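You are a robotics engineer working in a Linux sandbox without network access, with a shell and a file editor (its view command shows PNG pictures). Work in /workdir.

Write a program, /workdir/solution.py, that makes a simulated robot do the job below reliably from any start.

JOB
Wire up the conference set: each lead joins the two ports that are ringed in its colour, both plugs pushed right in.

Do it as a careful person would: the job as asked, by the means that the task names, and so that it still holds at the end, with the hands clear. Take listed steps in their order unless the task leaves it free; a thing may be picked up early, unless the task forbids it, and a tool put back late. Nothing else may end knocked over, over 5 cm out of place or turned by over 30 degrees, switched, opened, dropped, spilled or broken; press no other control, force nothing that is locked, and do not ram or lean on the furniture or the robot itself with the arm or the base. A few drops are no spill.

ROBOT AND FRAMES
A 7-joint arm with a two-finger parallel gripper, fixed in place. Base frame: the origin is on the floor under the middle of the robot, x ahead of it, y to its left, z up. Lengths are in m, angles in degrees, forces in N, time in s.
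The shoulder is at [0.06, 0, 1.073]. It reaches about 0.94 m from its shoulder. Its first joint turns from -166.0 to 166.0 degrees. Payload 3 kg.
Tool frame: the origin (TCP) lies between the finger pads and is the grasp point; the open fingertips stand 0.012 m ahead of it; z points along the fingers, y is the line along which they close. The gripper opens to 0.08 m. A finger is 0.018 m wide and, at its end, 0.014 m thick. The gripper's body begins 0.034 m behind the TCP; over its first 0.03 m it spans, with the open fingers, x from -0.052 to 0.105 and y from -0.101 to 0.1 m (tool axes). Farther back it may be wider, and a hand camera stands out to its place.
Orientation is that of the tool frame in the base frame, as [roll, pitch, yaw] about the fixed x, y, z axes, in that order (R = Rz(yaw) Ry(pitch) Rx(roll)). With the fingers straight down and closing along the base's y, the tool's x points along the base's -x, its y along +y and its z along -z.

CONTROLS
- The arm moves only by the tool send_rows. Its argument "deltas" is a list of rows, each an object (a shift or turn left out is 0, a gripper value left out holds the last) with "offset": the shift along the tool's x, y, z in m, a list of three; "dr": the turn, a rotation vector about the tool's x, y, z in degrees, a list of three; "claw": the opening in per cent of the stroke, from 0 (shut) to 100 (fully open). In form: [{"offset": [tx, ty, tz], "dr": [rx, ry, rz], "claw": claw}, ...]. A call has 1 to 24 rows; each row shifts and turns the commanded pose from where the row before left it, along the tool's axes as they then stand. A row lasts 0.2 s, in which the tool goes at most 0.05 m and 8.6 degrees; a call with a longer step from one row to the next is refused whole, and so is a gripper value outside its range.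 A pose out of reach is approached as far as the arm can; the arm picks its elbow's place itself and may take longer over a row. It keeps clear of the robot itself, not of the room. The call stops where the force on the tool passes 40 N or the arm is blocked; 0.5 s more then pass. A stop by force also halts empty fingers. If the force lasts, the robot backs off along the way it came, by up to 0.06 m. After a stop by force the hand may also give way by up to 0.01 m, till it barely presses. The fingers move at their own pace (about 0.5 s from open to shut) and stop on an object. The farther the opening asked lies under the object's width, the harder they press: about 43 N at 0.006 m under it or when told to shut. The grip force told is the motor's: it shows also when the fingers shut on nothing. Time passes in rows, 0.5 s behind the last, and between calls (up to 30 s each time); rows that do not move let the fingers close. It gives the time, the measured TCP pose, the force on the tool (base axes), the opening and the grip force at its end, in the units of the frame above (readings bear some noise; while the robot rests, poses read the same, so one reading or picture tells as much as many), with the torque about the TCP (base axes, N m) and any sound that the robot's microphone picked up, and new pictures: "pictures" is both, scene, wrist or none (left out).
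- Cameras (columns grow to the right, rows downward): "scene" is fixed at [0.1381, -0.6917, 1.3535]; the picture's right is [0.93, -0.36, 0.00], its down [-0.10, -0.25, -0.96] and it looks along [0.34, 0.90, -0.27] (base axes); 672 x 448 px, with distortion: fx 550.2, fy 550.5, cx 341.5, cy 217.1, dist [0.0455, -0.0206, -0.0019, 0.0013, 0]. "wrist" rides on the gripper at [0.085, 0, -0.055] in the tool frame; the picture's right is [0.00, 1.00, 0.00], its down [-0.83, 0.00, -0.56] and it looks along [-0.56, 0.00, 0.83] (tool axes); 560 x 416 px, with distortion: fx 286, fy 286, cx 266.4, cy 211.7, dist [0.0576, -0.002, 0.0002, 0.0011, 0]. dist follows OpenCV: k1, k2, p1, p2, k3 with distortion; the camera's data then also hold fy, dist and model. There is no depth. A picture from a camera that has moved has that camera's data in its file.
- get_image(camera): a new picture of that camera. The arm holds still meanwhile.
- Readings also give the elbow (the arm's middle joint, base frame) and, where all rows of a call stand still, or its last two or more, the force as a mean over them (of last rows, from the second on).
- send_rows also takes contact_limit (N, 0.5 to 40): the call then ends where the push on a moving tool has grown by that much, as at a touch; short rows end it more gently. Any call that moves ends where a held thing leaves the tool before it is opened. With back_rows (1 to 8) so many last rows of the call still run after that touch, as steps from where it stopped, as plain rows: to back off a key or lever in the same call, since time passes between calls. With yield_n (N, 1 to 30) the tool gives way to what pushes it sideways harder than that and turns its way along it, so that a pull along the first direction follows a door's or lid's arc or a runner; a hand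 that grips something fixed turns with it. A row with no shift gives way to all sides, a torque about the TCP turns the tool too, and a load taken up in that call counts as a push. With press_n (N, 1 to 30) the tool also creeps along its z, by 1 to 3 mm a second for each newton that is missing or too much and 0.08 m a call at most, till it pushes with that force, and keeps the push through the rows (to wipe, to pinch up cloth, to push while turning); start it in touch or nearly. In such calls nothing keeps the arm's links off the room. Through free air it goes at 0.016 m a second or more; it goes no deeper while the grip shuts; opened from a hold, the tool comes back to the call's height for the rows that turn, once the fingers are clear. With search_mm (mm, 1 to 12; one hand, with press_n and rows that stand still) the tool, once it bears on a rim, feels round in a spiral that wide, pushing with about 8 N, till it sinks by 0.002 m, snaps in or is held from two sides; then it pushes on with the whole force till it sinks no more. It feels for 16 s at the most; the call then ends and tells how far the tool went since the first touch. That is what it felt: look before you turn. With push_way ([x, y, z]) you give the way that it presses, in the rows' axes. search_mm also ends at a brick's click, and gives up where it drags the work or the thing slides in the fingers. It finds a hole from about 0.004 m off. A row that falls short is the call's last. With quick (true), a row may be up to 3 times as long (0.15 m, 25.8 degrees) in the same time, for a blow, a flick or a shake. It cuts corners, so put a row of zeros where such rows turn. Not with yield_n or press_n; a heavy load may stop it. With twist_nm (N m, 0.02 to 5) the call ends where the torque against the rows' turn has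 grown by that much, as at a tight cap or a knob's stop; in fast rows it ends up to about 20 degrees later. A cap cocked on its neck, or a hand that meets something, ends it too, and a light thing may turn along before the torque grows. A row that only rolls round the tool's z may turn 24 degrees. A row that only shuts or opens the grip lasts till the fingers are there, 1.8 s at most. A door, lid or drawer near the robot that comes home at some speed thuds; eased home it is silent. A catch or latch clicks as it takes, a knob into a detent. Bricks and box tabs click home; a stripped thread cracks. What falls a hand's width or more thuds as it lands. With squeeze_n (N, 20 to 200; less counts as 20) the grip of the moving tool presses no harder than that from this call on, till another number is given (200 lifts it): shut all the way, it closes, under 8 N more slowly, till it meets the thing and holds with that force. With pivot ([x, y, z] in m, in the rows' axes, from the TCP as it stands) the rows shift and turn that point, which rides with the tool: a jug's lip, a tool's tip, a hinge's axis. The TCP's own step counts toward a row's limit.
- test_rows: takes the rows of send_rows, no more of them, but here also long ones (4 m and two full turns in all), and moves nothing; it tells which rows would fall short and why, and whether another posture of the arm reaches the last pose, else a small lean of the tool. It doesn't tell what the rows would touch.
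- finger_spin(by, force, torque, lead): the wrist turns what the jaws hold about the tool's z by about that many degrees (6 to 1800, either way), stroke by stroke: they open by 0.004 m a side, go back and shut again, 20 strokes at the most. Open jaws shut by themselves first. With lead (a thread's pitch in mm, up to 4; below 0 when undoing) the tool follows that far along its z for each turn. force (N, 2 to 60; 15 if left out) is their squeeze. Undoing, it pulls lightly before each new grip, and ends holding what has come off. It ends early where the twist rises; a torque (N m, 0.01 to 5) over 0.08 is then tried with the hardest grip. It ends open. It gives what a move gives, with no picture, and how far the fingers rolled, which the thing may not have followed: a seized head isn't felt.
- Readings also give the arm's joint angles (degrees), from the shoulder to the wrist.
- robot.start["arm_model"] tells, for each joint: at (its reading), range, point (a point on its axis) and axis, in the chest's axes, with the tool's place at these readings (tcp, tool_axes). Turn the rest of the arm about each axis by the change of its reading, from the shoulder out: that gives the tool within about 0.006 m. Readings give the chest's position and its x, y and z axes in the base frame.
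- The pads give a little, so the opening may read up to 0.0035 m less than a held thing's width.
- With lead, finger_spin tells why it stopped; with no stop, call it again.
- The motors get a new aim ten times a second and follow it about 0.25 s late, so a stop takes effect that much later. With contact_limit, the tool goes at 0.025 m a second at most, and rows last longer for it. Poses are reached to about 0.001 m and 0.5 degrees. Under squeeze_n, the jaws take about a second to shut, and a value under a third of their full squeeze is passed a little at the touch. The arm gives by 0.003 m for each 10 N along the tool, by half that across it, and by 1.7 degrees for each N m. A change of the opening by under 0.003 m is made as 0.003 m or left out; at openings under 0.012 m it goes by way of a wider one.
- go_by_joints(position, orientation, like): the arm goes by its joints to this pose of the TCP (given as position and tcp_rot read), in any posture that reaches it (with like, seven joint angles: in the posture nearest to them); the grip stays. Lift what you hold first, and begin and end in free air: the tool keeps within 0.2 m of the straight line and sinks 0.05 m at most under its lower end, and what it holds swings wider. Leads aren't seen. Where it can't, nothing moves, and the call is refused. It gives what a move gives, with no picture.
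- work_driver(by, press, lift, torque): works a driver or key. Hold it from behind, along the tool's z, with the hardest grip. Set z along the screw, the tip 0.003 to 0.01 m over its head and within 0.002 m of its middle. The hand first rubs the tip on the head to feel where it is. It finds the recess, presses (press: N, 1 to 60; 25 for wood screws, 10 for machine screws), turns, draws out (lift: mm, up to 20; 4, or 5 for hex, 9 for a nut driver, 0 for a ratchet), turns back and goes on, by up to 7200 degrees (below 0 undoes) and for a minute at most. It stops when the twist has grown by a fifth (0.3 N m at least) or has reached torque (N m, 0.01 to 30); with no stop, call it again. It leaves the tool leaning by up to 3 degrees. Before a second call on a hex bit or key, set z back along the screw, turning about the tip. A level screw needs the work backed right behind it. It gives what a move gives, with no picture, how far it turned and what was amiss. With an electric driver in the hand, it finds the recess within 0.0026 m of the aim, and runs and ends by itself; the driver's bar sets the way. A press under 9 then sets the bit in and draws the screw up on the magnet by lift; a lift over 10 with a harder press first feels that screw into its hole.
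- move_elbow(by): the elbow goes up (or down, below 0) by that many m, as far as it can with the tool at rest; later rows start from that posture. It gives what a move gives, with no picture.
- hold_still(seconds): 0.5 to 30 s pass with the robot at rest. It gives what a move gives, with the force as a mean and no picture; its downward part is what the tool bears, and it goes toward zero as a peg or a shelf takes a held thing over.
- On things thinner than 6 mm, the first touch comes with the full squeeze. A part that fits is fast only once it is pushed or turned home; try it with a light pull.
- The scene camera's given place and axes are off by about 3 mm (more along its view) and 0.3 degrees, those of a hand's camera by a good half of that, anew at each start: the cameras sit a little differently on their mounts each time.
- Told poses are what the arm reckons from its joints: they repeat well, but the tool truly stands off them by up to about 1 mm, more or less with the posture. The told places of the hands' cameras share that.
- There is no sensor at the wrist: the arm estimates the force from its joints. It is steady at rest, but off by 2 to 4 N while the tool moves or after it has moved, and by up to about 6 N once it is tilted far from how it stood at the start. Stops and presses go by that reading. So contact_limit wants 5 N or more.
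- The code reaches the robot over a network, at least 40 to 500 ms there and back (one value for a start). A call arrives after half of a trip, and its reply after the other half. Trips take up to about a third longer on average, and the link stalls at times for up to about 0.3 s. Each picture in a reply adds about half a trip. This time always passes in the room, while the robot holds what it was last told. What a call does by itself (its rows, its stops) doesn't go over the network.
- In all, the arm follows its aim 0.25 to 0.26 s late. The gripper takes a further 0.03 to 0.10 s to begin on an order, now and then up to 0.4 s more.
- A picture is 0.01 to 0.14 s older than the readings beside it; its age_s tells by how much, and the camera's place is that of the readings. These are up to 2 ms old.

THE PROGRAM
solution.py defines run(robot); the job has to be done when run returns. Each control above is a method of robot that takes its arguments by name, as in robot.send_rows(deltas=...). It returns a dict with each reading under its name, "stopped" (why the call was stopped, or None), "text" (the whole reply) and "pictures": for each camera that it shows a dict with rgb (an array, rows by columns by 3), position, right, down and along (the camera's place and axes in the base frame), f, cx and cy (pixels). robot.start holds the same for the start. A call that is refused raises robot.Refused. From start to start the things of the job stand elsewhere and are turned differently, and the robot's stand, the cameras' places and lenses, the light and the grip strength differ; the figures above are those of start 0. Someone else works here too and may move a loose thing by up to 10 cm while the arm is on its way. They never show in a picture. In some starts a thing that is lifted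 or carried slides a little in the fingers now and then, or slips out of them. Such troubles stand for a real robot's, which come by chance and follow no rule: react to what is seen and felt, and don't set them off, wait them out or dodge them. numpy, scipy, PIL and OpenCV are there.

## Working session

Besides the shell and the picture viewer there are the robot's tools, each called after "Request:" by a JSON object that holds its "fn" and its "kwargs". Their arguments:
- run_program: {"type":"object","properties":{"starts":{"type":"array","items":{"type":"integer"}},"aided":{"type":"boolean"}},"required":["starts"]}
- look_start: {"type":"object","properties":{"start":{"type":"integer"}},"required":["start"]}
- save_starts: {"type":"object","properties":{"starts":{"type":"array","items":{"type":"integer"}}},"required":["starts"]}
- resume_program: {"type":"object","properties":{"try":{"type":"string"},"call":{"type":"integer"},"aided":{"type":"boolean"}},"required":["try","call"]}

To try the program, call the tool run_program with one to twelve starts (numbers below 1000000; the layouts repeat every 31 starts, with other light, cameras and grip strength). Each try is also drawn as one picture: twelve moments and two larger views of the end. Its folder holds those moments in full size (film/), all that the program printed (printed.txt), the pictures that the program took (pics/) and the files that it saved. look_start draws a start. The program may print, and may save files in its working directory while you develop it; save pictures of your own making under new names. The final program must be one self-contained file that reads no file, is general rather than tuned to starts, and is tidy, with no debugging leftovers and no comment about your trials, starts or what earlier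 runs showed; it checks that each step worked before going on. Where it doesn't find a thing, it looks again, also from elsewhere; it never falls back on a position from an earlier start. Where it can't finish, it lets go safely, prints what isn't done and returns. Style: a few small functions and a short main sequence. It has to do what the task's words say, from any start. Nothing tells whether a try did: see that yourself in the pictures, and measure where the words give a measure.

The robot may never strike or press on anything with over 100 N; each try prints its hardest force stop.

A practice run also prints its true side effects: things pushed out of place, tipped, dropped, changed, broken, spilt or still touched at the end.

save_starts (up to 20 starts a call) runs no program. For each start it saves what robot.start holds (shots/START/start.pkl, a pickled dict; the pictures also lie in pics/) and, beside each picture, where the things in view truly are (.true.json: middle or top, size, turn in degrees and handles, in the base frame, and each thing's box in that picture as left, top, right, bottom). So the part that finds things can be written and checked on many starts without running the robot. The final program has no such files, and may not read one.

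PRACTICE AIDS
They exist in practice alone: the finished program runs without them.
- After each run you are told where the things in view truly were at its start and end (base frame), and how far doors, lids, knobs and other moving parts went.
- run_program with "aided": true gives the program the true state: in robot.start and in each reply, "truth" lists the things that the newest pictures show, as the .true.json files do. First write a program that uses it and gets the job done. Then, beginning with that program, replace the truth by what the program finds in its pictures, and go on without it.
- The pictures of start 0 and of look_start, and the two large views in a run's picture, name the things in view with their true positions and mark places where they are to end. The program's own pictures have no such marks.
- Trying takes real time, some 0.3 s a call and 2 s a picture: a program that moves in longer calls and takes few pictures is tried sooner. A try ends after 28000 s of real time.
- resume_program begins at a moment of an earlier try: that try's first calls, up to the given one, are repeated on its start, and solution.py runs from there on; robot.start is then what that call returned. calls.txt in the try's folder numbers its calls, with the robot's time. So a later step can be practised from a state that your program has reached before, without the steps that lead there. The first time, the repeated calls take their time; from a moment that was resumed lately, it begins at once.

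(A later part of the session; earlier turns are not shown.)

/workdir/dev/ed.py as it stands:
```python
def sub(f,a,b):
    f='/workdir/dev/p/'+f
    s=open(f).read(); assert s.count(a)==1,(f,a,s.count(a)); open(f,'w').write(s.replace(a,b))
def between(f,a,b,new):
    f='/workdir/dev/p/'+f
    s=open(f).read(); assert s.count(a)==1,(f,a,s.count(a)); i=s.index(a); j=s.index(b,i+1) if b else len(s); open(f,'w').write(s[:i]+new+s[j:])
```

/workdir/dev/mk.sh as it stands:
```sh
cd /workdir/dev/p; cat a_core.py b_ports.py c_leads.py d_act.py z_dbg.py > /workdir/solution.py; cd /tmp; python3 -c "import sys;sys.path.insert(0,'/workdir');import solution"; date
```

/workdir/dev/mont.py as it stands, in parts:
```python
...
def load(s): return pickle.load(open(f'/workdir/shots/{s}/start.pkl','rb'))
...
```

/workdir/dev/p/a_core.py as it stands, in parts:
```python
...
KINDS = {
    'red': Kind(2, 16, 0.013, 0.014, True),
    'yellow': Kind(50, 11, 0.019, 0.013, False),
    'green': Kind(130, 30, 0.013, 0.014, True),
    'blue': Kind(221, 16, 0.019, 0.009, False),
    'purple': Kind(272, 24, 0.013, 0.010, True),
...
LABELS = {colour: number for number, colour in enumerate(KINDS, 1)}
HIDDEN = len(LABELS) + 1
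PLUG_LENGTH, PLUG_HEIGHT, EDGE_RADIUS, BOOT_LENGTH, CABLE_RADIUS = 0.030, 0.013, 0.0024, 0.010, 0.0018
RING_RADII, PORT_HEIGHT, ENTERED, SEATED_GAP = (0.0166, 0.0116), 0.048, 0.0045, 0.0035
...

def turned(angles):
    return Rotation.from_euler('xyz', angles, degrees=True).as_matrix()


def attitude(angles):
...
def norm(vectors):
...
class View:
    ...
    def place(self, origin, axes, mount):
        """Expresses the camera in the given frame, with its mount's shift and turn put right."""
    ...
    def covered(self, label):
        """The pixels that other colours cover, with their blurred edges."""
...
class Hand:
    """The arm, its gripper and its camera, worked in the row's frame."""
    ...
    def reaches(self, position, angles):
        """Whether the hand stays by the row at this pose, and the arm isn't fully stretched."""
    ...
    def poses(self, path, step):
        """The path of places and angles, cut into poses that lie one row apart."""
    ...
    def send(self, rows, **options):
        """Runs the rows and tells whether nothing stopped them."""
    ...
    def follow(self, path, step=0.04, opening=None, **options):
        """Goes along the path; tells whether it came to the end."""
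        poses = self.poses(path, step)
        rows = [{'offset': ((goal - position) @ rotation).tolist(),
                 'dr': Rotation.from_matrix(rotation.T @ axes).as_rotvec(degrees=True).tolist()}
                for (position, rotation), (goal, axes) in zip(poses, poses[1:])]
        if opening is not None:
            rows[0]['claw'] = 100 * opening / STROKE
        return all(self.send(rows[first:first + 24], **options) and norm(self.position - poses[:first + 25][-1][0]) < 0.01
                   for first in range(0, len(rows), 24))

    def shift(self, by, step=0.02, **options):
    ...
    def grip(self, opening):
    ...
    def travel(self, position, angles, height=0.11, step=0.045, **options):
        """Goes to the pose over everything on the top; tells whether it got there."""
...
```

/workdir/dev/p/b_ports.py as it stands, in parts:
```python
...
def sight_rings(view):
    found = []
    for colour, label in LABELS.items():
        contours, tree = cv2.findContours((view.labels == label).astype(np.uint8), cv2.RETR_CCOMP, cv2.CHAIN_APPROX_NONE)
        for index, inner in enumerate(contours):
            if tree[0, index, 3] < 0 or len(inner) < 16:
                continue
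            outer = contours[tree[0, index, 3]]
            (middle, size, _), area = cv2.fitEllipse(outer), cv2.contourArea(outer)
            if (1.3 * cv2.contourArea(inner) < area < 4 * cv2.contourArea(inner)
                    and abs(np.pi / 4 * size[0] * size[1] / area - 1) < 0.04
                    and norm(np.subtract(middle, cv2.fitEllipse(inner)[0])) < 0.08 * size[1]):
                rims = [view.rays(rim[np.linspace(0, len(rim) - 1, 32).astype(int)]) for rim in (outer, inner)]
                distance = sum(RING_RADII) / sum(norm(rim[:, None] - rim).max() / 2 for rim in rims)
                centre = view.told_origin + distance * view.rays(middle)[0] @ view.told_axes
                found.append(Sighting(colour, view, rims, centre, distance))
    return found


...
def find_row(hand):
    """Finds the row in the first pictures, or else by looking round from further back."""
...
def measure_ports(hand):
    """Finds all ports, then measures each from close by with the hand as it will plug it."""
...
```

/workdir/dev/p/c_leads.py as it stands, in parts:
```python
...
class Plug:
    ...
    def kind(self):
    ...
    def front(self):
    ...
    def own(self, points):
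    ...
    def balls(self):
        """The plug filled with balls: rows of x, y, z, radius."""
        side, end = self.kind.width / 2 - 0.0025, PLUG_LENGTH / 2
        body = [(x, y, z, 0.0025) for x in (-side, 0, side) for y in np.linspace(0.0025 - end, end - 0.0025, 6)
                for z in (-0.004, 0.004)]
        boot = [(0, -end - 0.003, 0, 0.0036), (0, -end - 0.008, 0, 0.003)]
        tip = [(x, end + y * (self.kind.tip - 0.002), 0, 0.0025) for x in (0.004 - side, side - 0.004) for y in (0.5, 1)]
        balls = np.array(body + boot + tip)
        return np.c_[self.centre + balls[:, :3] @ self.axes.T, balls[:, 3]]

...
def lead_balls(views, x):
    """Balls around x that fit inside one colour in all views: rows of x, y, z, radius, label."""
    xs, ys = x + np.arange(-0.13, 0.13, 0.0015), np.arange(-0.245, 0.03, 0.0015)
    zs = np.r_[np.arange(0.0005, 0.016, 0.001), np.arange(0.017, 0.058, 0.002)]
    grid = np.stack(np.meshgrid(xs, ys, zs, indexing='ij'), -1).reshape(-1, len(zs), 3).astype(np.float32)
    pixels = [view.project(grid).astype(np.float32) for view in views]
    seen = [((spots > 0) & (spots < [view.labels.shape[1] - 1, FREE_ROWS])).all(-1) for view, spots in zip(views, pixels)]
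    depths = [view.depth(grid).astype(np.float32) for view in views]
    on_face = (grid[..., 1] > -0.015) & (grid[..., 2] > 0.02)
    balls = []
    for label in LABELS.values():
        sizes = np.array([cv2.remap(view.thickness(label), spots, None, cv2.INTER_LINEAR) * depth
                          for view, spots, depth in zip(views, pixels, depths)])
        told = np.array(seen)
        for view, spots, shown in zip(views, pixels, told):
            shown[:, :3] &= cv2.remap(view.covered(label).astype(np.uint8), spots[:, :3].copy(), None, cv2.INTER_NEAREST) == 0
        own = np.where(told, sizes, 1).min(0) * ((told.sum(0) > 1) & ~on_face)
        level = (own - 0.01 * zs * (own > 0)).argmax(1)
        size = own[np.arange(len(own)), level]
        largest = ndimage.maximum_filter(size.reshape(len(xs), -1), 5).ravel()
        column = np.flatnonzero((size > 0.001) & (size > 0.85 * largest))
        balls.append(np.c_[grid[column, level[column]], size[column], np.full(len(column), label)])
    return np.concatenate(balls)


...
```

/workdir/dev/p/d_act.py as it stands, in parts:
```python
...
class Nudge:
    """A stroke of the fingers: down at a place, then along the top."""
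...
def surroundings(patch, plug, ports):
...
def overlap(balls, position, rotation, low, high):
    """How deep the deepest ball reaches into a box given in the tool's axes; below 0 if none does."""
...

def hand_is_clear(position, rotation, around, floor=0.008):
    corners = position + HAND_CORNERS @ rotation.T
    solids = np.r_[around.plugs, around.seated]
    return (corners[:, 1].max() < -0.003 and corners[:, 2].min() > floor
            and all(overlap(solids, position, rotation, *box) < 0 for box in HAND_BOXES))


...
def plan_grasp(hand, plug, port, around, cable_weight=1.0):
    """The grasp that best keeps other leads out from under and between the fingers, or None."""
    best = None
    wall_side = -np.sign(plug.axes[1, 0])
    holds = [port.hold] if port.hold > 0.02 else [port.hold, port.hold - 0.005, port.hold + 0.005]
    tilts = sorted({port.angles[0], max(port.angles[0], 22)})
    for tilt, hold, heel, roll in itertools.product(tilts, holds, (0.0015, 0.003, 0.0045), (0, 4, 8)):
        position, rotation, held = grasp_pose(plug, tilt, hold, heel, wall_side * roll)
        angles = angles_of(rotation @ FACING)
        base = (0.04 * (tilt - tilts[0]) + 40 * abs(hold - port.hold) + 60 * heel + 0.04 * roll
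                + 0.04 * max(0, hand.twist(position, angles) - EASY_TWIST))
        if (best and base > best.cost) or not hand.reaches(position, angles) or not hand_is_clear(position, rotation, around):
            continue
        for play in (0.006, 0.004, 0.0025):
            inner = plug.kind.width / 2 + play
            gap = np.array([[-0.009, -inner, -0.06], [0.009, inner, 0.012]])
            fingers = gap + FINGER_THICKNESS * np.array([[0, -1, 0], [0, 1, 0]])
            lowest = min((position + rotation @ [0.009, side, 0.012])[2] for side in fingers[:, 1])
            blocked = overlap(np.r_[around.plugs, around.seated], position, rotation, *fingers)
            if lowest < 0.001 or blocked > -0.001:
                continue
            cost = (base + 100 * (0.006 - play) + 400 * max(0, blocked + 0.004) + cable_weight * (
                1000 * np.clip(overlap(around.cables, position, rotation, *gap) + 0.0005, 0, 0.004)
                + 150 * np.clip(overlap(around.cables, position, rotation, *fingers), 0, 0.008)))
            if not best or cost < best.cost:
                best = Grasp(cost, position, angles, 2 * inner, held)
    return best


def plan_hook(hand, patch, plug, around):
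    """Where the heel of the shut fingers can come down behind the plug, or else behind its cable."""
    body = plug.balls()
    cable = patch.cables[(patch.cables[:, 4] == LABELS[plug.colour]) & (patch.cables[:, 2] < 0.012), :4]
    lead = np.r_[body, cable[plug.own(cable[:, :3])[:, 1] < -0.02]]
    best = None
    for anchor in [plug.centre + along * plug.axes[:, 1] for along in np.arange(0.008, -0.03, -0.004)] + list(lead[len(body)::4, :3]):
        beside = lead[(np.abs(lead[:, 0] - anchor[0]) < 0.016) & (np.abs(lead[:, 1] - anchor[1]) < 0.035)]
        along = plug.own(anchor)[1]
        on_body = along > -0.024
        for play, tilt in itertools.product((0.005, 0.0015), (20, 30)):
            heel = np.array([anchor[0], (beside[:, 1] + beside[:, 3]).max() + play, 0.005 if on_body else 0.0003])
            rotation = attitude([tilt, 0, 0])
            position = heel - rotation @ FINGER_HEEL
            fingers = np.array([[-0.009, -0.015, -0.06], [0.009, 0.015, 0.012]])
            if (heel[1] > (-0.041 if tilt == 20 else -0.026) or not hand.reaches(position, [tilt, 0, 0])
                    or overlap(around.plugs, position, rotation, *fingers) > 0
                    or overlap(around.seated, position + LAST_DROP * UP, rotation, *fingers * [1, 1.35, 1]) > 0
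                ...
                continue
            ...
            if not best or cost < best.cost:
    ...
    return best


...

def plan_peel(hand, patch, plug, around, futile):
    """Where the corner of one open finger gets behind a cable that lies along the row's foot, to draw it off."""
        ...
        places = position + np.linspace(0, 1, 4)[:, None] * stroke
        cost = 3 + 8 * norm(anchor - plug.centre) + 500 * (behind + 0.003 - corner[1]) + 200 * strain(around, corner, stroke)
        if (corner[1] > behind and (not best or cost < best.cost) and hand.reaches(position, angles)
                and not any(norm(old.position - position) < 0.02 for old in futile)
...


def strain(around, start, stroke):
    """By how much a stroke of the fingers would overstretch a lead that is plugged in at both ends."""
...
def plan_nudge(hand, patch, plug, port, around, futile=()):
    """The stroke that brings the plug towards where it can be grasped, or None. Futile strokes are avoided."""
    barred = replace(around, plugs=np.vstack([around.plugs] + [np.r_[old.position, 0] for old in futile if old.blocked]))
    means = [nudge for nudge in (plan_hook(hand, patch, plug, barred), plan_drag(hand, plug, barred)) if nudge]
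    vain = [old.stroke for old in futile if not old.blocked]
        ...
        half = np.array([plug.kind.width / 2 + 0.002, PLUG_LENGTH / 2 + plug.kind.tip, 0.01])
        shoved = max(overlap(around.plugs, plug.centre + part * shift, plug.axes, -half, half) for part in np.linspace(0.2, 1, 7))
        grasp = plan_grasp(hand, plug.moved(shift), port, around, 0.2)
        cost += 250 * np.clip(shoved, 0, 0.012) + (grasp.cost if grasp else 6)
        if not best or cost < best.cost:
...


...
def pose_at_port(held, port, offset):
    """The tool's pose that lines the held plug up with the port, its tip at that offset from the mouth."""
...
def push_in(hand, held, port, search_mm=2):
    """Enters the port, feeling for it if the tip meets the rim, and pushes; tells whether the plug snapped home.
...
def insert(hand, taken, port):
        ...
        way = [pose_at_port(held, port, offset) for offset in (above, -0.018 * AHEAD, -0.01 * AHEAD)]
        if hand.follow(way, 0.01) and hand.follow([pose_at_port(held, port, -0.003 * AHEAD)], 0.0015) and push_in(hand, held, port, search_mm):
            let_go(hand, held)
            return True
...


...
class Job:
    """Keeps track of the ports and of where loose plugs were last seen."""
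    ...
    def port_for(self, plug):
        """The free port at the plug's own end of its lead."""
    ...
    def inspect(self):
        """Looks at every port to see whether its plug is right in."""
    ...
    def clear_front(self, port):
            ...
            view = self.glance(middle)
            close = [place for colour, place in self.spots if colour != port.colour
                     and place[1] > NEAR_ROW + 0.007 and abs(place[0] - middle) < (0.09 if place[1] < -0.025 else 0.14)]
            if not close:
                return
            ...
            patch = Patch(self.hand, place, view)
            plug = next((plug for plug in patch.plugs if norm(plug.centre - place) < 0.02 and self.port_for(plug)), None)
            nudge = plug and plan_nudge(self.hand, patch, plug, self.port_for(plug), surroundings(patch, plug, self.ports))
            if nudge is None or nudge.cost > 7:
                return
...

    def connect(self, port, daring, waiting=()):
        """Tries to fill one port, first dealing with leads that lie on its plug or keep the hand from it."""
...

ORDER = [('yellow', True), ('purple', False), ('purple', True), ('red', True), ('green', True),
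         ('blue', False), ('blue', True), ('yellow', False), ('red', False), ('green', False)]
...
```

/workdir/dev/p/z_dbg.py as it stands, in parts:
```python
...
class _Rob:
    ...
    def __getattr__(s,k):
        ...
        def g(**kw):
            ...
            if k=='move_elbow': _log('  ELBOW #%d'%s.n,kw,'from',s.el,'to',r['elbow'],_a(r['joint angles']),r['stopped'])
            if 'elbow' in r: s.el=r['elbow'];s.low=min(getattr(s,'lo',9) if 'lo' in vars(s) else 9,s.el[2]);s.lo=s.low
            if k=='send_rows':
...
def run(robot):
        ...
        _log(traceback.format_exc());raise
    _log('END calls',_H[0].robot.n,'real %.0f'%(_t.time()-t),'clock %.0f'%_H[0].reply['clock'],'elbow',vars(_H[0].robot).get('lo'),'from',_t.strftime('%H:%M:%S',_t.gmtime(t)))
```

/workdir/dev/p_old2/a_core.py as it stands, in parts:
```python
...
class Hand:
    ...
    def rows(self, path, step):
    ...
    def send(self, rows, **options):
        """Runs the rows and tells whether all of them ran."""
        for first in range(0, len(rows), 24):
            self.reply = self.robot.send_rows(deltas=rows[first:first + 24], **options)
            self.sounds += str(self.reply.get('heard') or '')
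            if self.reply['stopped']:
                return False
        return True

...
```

Request:
{"fn": "resume_program", "kwargs": {"try": "022_start52495", "call": 303}}

```text
start 52495: the program ran to its end; ended at 661 s after 19 calls; force stops 0; side effects: none; picture: runs/024_start52495/film.png
truly, at the start (base frame, m): green lead middle [0.382, 0.34, 0.928]; green plug middle [0.236, 0.511, 0.932], turned 40.0 degrees; green plug middle [0.528, 0.168, 0.932], turned -140.0 degrees; blue lead middle [0.808, 0.047, 0.929]; blue plug middle [0.678, 0.202, 0.932], turned 40.0 degrees; blue plug middle [0.939, -0.107, 0.932], turned -140.0 degrees; red lead middle [0.416, 0.502, 0.929]; red plug middle [0.293, 0.647, 0.932], turned 40.0 degrees; red plug middle [0.539, 0.357, 0.932], turned -140.0 degrees; yellow lead middle [0.765, 0.03, 0.928]; yellow plug middle [0.608, 0.203, 0.932], turned 42.0 degrees; yellow plug middle [0.923, -0.144, 0.932], turned -138.0 degrees; purple lead middle [0.58, 0.276, 0.929]; purple plug middle [0.394, 0.462, 0.932], turned 47.0 degrees; purple plug middle [0.78, 0.108, 0.933], turned -124.0 degrees; small pot plant middle [0.207, 0.747, 1.035], turned 45.0 degrees
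truly, at the end (base frame, m): green lead middle [0.403, 0.366, 0.939]; green plug middle [0.238, 0.51, 0.932], turned 40.0 degrees; green plug middle [0.592, 0.331, 0.973], turned -49.0 degrees; blue lead middle [0.661, 0.11, 0.953]; blue plug middle [0.653, 0.256, 0.974], turned -48.0 degrees; blue plug middle [0.785, 0.108, 0.974], turned -49.0 degrees; red lead middle [0.476, 0.331, 0.941]; red plug middle [0.369, 0.478, 0.932], turned 24.0 degrees; red plug middle [0.623, 0.295, 0.973], turned -49.0 degrees; yellow lead middle [0.702, 0.056, 0.948]; yellow plug middle [0.687, 0.223, 0.974], turned -49.0 degrees; yellow plug middle [0.866, 0.018, 0.974], turned -49.0 degrees; purple lead middle [0.749, -0.008, 0.943]; purple plug middle [0.717, 0.185, 0.973], turned -48.0 degrees; purple plug middle [0.944, -0.073, 0.974], turned -50.0 degrees; small pot plant middle [0.207, 0.747, 1.035], turned 45.0 degrees
truly, parts that move: white cupboard right key turns from 0 (shut) to 90 (open) degrees: 0 at the start, 0 to 0 on the way, 0 at the end
: [1.6, -0.6, -0.6]
torque: [0.0, 0.21, 0.03]
opening: 0.0311
grip_force: 0.1
joint angles: [-92.5, 20.6, 155.4, 143.2, -20.9, 42.8, 35.5]
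elbow: [0.093, -0.0428, 1.395]
out of reach, approached as far as the arm can: row 1
chest position: [0.0001, 0.0001, 1.073]
chest axes: [[1.0, 0.0, 0.0], [0.0, 1.0, 0.0], [0.0, 0.0, 1.0]]
stops so far: 1, the hardest at 41 N
second [-278. -184.  141.] [0.0919, -0.0439, 1.3949] [-92.7, 20.8, 155.6, 143.7, -21.8, 41.9, 36.2] None
elbow [-279. -184.  141.] [0.0919, -0.0439, 1.3949] [-92.7, 20.8, 155.6, 143.7, -21.8, 41.9, 36.2] None
clock: 637.2
position: [0.2894, 0.4157, 1.0674]
tcp_rot: [-180.0, 16.3, -138.4]
force: [2.3, 0.1, -0.7]
torque: [-0.12, 0.27, 0.01]
opening: 0.0311
grip_force: 0.0
joint angles: [-92.7, 20.8, 155.6, 1
elbow [-279. -184.  141.] [0.0919, -0.0439, 1.3949] [-92.7, 20.8, 155.6, 143.7, -21.8, 41.9, 36.2] None
clock: 638.1
position: [0.2894, 0.4157, 1.0674]
tcp_rot: [-180.0, 16.3, -138.4]
force: [2.3, 0.1, -0.7]
torque: [-0.12, 0.28, 0.0]
opening: 0.0311
grip_force: 0.0
joint angles: [-92.7, 20.8, 155.6, 14
walk [-200. -183.  141.] [0.1211, -0.0971, 1.379] [-85.8, 29.6, 139.6, 146.2, -32.3, 45.7, 34.5] None
walk [-100. -183.  140.] [0.116, -0.1411, 1.362] [-91.9, 35.6, 132.3, 147.4, -36.5, 46.6, 23.7] None
walk [  -0. -183.  141.] [0.113, -0.1652, 1.35] [-95.5, 38.2, 123.7, 144.3, -38.5, 48.2, 12.0] None
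walk [ 100. -184.  140.] [0.1209, -0.1791, 1.3389] [-94.8, 38.9, 113.2, 137.5, -39.5, 49.9, 1.3] None
walk [ 201. -183.  141.] [0.1431, -0.183, 1.331] [-89.4, 38.2, 100.8, 127.0, -37.9, 51.8, -10.3] None
walk [ 300. -184.  141.] [0.178, -0.1889, 1.311] [-79.7, 40.4, 87.6, 113.1, -37.7, 56.3, -19.8] None
walk [ 400. -183.  141.] [0.2239, -0.1982, 1.274] [-68.6, 47.2, 77.1, 94.8, -39.4, 62.7, -28.0] None
walk [ 299. -184.  140.] [0.1779, -0.191, 1.31] [-79.8, 40.8, 87.8, 113.3, -37.9, 56.0, -20.1] None
walk [ 200. -183.  141.] [0.1409, -0.177, 1.3349] [-89.9, 37.0, 101.0, 127.2, -36.8, 51.1, -11.0] None
walk [ 100. -183.  141.] [0.119, -0.1709, 1.3449] [-95.6, 37.2, 113.8, 137.3, -37.3, 49.3, -0.4] None
walk [  -0. -183.  140.] [0.1111, -0.162, 1.3521] [-96.1, 37.5, 124.2, 144.4, -37.9, 47.9, 12.0] None
walk [-100. -183.  140.] [0.114, -0.138, 1.3641] [-92.8, 35.0, 133.2, 147.4, -35.6, 46.6, 23.5] None
walk [-200. -184.  141.] [0.1211, -0.1, 1.3779] [-85.7, 30.1, 139.3, 146.6, -33.2, 45.3, 34.5] None
walk [-300. -183.  141.] [0.1229, -0.0429, 1.3911] [-76.0, 21.8, 142.1, 141.4, -28.6, 44.6, 43.9] None
```

```bash
cd /workdir && grep "^start\|^first\|^elbow \|out of reach" runs/024_start52495/printed.txt | cut -c1-200; python3 - <<'E'
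import pickle
s=pickle.load(open('/workdir/shots/0/start.pkl','rb'))
print(s['arm_model']['range'],s['joint angles'])
E
```

```text
start [400.8 -37.5 106.3] [ 9.2  0.7 -0.1] F [ 0.2  1.6 -0.1] T [-0.15 -0.12  0.08]  
start [401. -38. 106.] [0.3551, 0.0629, 1.1981] [-154.6, -58.8, 123.0, 53.3, 54.2, 82.1, -59.2] None
first [-279. -184.  142.] [0.12, -0.0551, 1.389] [-79.8, 23.4, 143.5, 142.7, -28.3, 44.9, 40.9] None
elbow [-278. -183.  142.] [0.093, -0.0428, 1.395] [-92.5, 20.6, 155.4, 143.2, -20.9, 42.8, 35.5] None
out of reach, approached as far as the arm can: row 1
elbow [-279. -184.  141.] [0.0919, -0.0439, 1.3949] [-92.7, 20.8, 155.6, 143.7, -21.8, 41.9, 36.2] None
elbow [-279. -184.  141.] [0.0919, -0.0439, 1.3949] [-92.7, 20.8, 155.6, 143.7, -21.8, 41.9, 36.2] None
[[-164.0, 164.0], [-99.0, 99.0], [-164.0, 164.0], [6.0, 174.0], [-164.0, 164.0], [-33.0, 179.0], [-209.0, 119.0]] [20.1, -35.7, 4.2, 129.3, 2.3, 86.2, 23.0]
```

```bash
cd /workdir/dev && python3 - <<'E'
from ed import *
between('a_core.py',"PLUG_LENGTH, PLUG_HEIGHT, EDGE_RADIUS","def turned(angles)",'''
# The plugs and ports.
PLUG_LENGTH, PLUG_HEIGHT, EDGE_RADIUS, BOOT_LENGTH, CABLE_RADIUS = 0.030, 0.013, 0.0024, 0.010, 0.0018
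RING_RADII, PORT_HEIGHT, ENTERED, SEATED_GAP = (0.0166, 0.0116), 0.048, 0.0045, 0.0035
# Ever harder pushes: least depth to begin at, aim beyond the seat, step per row, force.
PUSHES = [(0.0015, 0.008, 0.001, 24), (0.0025, 0.015, 0.001, 36), (0.004, 0.016, 0.004, 40)]
# At tall devices the hand leans back by at least this tilt, and holds the plug this far behind its front.
TALL_DEVICES = {'green': (27, 0.025), 'blue': (22, 0.024), 'red': (22, 0.020)}
# Ports as (colour, on the hub), so ordered that plugged leads leave the loose ones free.
ORDER = [('yellow', True), ('purple', False), ('purple', True), ('red', True), ('green', True),
         ('blue', False), ('blue', True), ('yellow', False), ('red', False), ('green', False)]
ROOM_BESIDE_ROW, LEAST_SLACK, NEAR_ROW, LAST_DROP = 0.23, 0.105, -0.1, 0.01

RIGHT, AHEAD, UP = np.eye(3)
FACING = np.array([[0., -1., 0.], [-1., 0., 0.], [0., 0., -1.]])
FLAT_IN_HAND = np.array([[0., 1., 0.], [-1., 0., 0.], [0., 0., 1.]])

# The hand in the tool's axes, the picture rows that its fingers leave free, and the arm.
STROKE, FINGER_THICKNESS = 0.08, 0.014
FINGER_HEEL = np.array([0.009, 0., 0.012])
SHUT_FINGERS = np.array([[-0.009, -0.015, -0.06], [0.009, 0.015, 0.012]])
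CAMERA_PLACE = np.array([0.085, 0., -0.055])
HAND_BOXES = np.array([
    [[-0.022, -0.101, -0.064], [0.022, 0.101, -0.034]],
    [[-0.032, -0.101, -0.100], [0.032, 0.101, -0.055]],
    [[-0.052, -0.015, -0.084], [0.000, 0.015, -0.044]],
    [[0.066, -0.022, -0.090], [0.093, 0.022, -0.050]],
    [[0.066, -0.022, -0.090], [0.105, 0.022, -0.065]],
])
HAND_CORNERS = np.array([corner for box in HAND_BOXES for corner in itertools.product(*box.T)])
FREE_ROWS = 300
WRIST_BACK, WRIST_ASIDE, EASY_STRETCH, EASY_TWIST, LOW_ELBOW = 0.207, 0.088, 0.703, 115, 0.1


''')
sub('a_core.py',"""        return all(self.send(rows[first:first + 24], **options) and norm(self.position - poses[:first + 25][-1][0]) < 0.01
                   for first in range(0, len(rows), 24))
""","""        for first in range(0, len(rows), 24):
            end, _ = poses[min(first + 24, len(rows))]
            if not self.send(rows[first:first + 24], **options) or norm(self.position - end) > 0.01:
                return False
        return True
""")
sub('b_ports.py',"""        contours, tree = cv2.findContours((view.labels == label).astype(np.uint8), cv2.RETR_CCOMP, cv2.CHAIN_APPROX_NONE)
""","""        own = (view.labels == label).astype(np.uint8)
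        contours, tree = cv2.findContours(own, cv2.RETR_CCOMP, cv2.CHAIN_APPROX_NONE)
""")
sub('c_leads.py',"""        tip = [(x, end + y * (self.kind.tip - 0.002), 0, 0.0025) for x in (0.004 - side, side - 0.004) for y in (0.5, 1)]
""","""        tip = [(x, end + y * (self.kind.tip - 0.002), 0, 0.0025)
               for x in (0.004 - side, side - 0.004) for y in (0.5, 1)]
""")
sub('c_leads.py',"""    seen = [((spots > 0) & (spots < [view.labels.shape[1] - 1, FREE_ROWS])).all(-1) for view, spots in zip(views, pixels)]
""","""    seen = [((spots > 0) & (spots < [views[0].labels.shape[1] - 1, FREE_ROWS])).all(-1) for spots in pixels]
""")
sub('c_leads.py',"""            shown[:, :3] &= cv2.remap(view.covered(label).astype(np.uint8), spots[:, :3].copy(), None, cv2.INTER_NEAREST) == 0
""","""            covered = view.covered(label).astype(np.uint8)
            shown[:, :3] &= cv2.remap(covered, spots[:, :3].copy(), None, cv2.INTER_NEAREST) == 0
""")
sub('d_act.py',"""        if (best and base > best.cost) or not hand.reaches(position, angles) or not hand_is_clear(position, rotation, around):
""","""        if ((best and base > best.cost) or not hand.reaches(position, angles)
                or not hand_is_clear(position, rotation, around)):
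""")
between('d_act.py',"def plan_hook(","def plan_peel(",'''def cable_cost(cables, position, rotation, box, deepest):
    return np.clip(overlap(cables, position, rotation, *box), 0, deepest)


def plan_hook(hand, patch, plug, around):
    """Where the heel of the shut fingers can come down behind the plug, or else behind its cable."""
    cable = patch.cables[(patch.cables[:, 4] == LABELS[plug.colour]) & (patch.cables[:, 2] < 0.012), :4]
    cable = cable[plug.own(cable[:, :3])[:, 1] < -0.02]
    lead = np.r_[plug.balls(), cable]
    foreign = around.cables[np.isin(around.cables[:, :2].sum(1), lead[:, :2].sum(1), invert=True)]
    best = None
    for anchor in np.r_[plug.centre + np.arange(0.008, -0.03, -0.004)[:, None] * plug.axes[:, 1], cable[::4, :3]]:
        beside = lead[(np.abs(lead[:, 0] - anchor[0]) < 0.016) & (np.abs(lead[:, 1] - anchor[1]) < 0.035)]
        on_body = plug.own(anchor)[1] > -0.024
        for play, tilt in itertools.product((0.005, 0.0015), (20, 30)):
            heel = np.array([anchor[0], (beside[:, 1] + beside[:, 3]).max() + play, 0.005 if on_body else 0.0003])
            rotation = attitude([tilt, 0, 0])
            position = heel - rotation @ FINGER_HEEL
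            if (heel[1] > (-0.041 if tilt == 20 else -0.026) or not hand.reaches(position, [tilt, 0, 0])
                    or overlap(around.plugs, position, rotation, *SHUT_FINGERS) > 0
                    or overlap(around.seated, position + LAST_DROP * UP, rotation, *SHUT_FINGERS * [1, 1.35, 1]) > 0
                    or any(overlap(around.seated, position, rotation, *box) > 0.003 for box in HAND_BOXES)):
                continue
            cost = (25 * norm(anchor - plug.centre + 0.006 * plug.axes[:, 1]) + 60 * (0.005 - play) + 0.02 * (tilt - 20)
                    + (0 if on_body else 1.5) + 150 * cable_cost(foreign, position, rotation, SHUT_FINGERS, 0.008))
            if not best or cost < best.cost:
                lead_in = anchor[1] - heel[1] + (plug.kind.width / 2 + 0.002) * on_body
                best = Nudge(cost, position, (tilt, 0, 0), lead_in * AHEAD)
    return best


def plan_drag(hand, plug, around):
    """Where the flat of the shut fingers can press on the plug alone."""
    rotation, fingers = attitude([0, 0, 0]), SHUT_FINGERS + [0, 0, 0.0015]
    best = None
    for dx, dy in itertools.product((0, -0.007, 0.007, -0.014, 0.014), (0, -0.004, 0.004)):
        position = plug.centre + [dx, dy, PLUG_HEIGHT / 2 + FINGER_HEEL[2]]
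        if (hand.reaches(position, [0, 0, 0]) and hand_is_clear(position, rotation, around)
                and overlap(around.plugs, position, rotation, *fingers) < 0):
            cost = (0.8 + 20 * abs(dx) + 50 * abs(dy)
                    + 300 * cable_cost(around.cables, position, rotation, fingers, 0.005))
            if not best or cost < best.cost:
                best = Nudge(cost, position, (0, 0, 0), np.zeros(3), pressing=True)
    return best


''')
sub('d_act.py',"""                + 150 * np.clip(overlap(around.cables, position, rotation, *fingers), 0, 0.008)))
""","""                + 150 * cable_cost(around.cables, position, rotation, fingers, 0.008)))
""")
sub('d_act.py','''def cable_cost(cables, position, rotation, box, deepest):
    return np.clip(overlap(cables, position, rotation, *box), 0, deepest)


''','')
sub('d_act.py','''def hand_is_clear(''','''def cable_cost(cables, position, rotation, box, deepest):
    """How deep cables reach into the box, counted up to a limit."""
    return np.clip(overlap(cables, position, rotation, *box), 0, deepest)


def hand_is_clear(''')
sub('d_act.py',"""        cost = 3 + 8 * norm(anchor - plug.centre) + 500 * (behind + 0.003 - corner[1]) + 200 * strain(around, corner, stroke)
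""","""        cost = (3 + 8 * norm(anchor - plug.centre) + 500 * (behind + 0.003 - corner[1])
                + 200 * strain(around, corner, stroke))
""")
sub('d_act.py',"""    barred = replace(around, plugs=np.vstack([around.plugs] + [np.r_[old.position, 0] for old in futile if old.blocked]))
""","""    blocks = [np.r_[old.position, 0] for old in futile if old.blocked]
    barred = replace(around, plugs=np.vstack([around.plugs] + blocks))
""")
sub('d_act.py',"""    best = None
    for dx, y in itertools.product(np.arange(-0.06, 0.061, 0.015), {min(plug.centre[1], NEAR_ROW), -0.122, -0.137, -0.152, -0.167}):
""","""    goals = {min(plug.centre[1], NEAR_ROW), -0.122, -0.137, -0.152, -0.167}
    best = None
    for dx, y in itertools.product(np.arange(-0.06, 0.061, 0.015), goals):
""")
sub('d_act.py',"""        shoved = max(overlap(around.plugs, plug.centre + part * shift, plug.axes, -half, half) for part in np.linspace(0.2, 1, 7))
""","""        shoved = max(overlap(around.plugs, plug.centre + part * shift, plug.axes, -half, half)
                     for part in np.linspace(0.2, 1, 7))
""")
sub('d_act.py',"""        if hand.follow(way, 0.01) and hand.follow([pose_at_port(held, port, -0.003 * AHEAD)], 0.0015) and push_in(hand, held, port, search_mm):
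""","""        lined_up = hand.follow(way, 0.01) and hand.follow([pose_at_port(held, port, -0.003 * AHEAD)], 0.0015)
        if lined_up and push_in(hand, held, port, search_mm):
""")
sub('d_act.py',"""            close = [place for colour, place in self.spots if colour != port.colour
                     and place[1] > NEAR_ROW + 0.007 and abs(place[0] - middle) < (0.09 if place[1] < -0.025 else 0.14)]
""","""            close = [place for colour, place in self.spots if colour != port.colour and place[1] > NEAR_ROW + 0.007
                     and abs(place[0] - middle) < (0.09 if place[1] < -0.025 else 0.14)]
""")
sub('d_act.py',"""            plug = next((plug for plug in patch.plugs if norm(plug.centre - place) < 0.02 and self.port_for(plug)), None)
            nudge = plug and plan_nudge(self.hand, patch, plug, self.port_for(plug), surroundings(patch, plug, self.ports))
""","""            plug = next((one for one in patch.plugs if norm(one.centre - place) < 0.02 and self.port_for(one)), None)
            if plug is None:
                return
            nudge = plan_nudge(self.hand, patch, plug, self.port_for(plug), surroundings(patch, plug, self.ports))
""")
between('d_act.py',"ORDER = [('yellow'",None,'''def paired(ports):
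    """The ports whose mates were found too, in the order of work."""
    pairs = [port for port in ports if sum(other.colour == port.colour for other in ports) == 2]
    return sorted(pairs, key=lambda port: ORDER.index((port.colour, port.on_hub)))


def wire_up(job):
    """Fills the ports in rounds, each daring tighter grasps and ending with a look at every port."""
    for daring in (2.5, 4, 8, 8):
        for port in job.ports:
            if not port.filled:
                job.connect(port, daring)
        job.inspect()
        if all(port.filled for port in job.ports):
            return


def report(ports):
    for colour in KINDS:
        if all(port.colour != colour for port in ports):
            print(f'Not done: the two {colour} ports were not found.')
    for port in ports:
        if not port.filled:
            print(f'Not done: no plug is right in {port}.')


def run(robot):
    hand = Hand(robot)
    ports = paired(measure_ports(hand)) if find_row(hand) else []
    if ports:
        try:
            wire_up(Job(hand, ports))
        except robot.Refused as refusal:
            print(f'Stopped, since a call was refused: {refusal}')
            hand.grip(min(STROKE, hand.reply['opening'] + 0.012))
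        hand.travel(np.array([hand.position[0], -0.2, 0.2]), [10, 0, 0])
    report(ports)
''')
sub('z_dbg.py',"""            if 'elbow' in r:""","""            if 'joint angles' in r and abs(r['joint angles'][2])>100: s.fl=vars(s).get('fl',0)+1
            if 'elbow' in r:""")
sub('z_dbg.py',"'elbow',vars(_H[0].robot).get('lo'),","'elbow',vars(_H[0].robot).get('lo'),'flipped',vars(_H[0].robot).get('fl'),")
E
sh mk.sh; cd p; awk 'length>120{print FILENAME":"FNR": "length}' a_core.py b_ports.py c_leads.py d_act.py; sed -n 28,40p a_core.py
```

```text
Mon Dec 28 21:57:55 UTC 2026
    'red': Kind(2, 16, 0.013, 0.014, True),
    'yellow': Kind(50, 11, 0.019, 0.013, False),
    'green': Kind(130, 30, 0.013, 0.014, True),
    'blue': Kind(221, 16, 0.019, 0.009, False),
    'purple': Kind(272, 24, 0.013, 0.010, True),
}
LABELS = {colour: number for number, colour in enumerate(KINDS, 1)}
HIDDEN = len(LABELS) + 1

# The plugs and ports.
PLUG_LENGTH, PLUG_HEIGHT, EDGE_RADIUS, BOOT_LENGTH, CABLE_RADIUS = 0.030, 0.013, 0.0024, 0.010, 0.0018
RING_RADII, PORT_HEIGHT, ENTERED, SEATED_GAP = (0.0166, 0.0116), 0.048, 0.0045, 0.0035
# Ever harder pushes: least depth to begin at, aim beyond the seat, step per row, force.
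```

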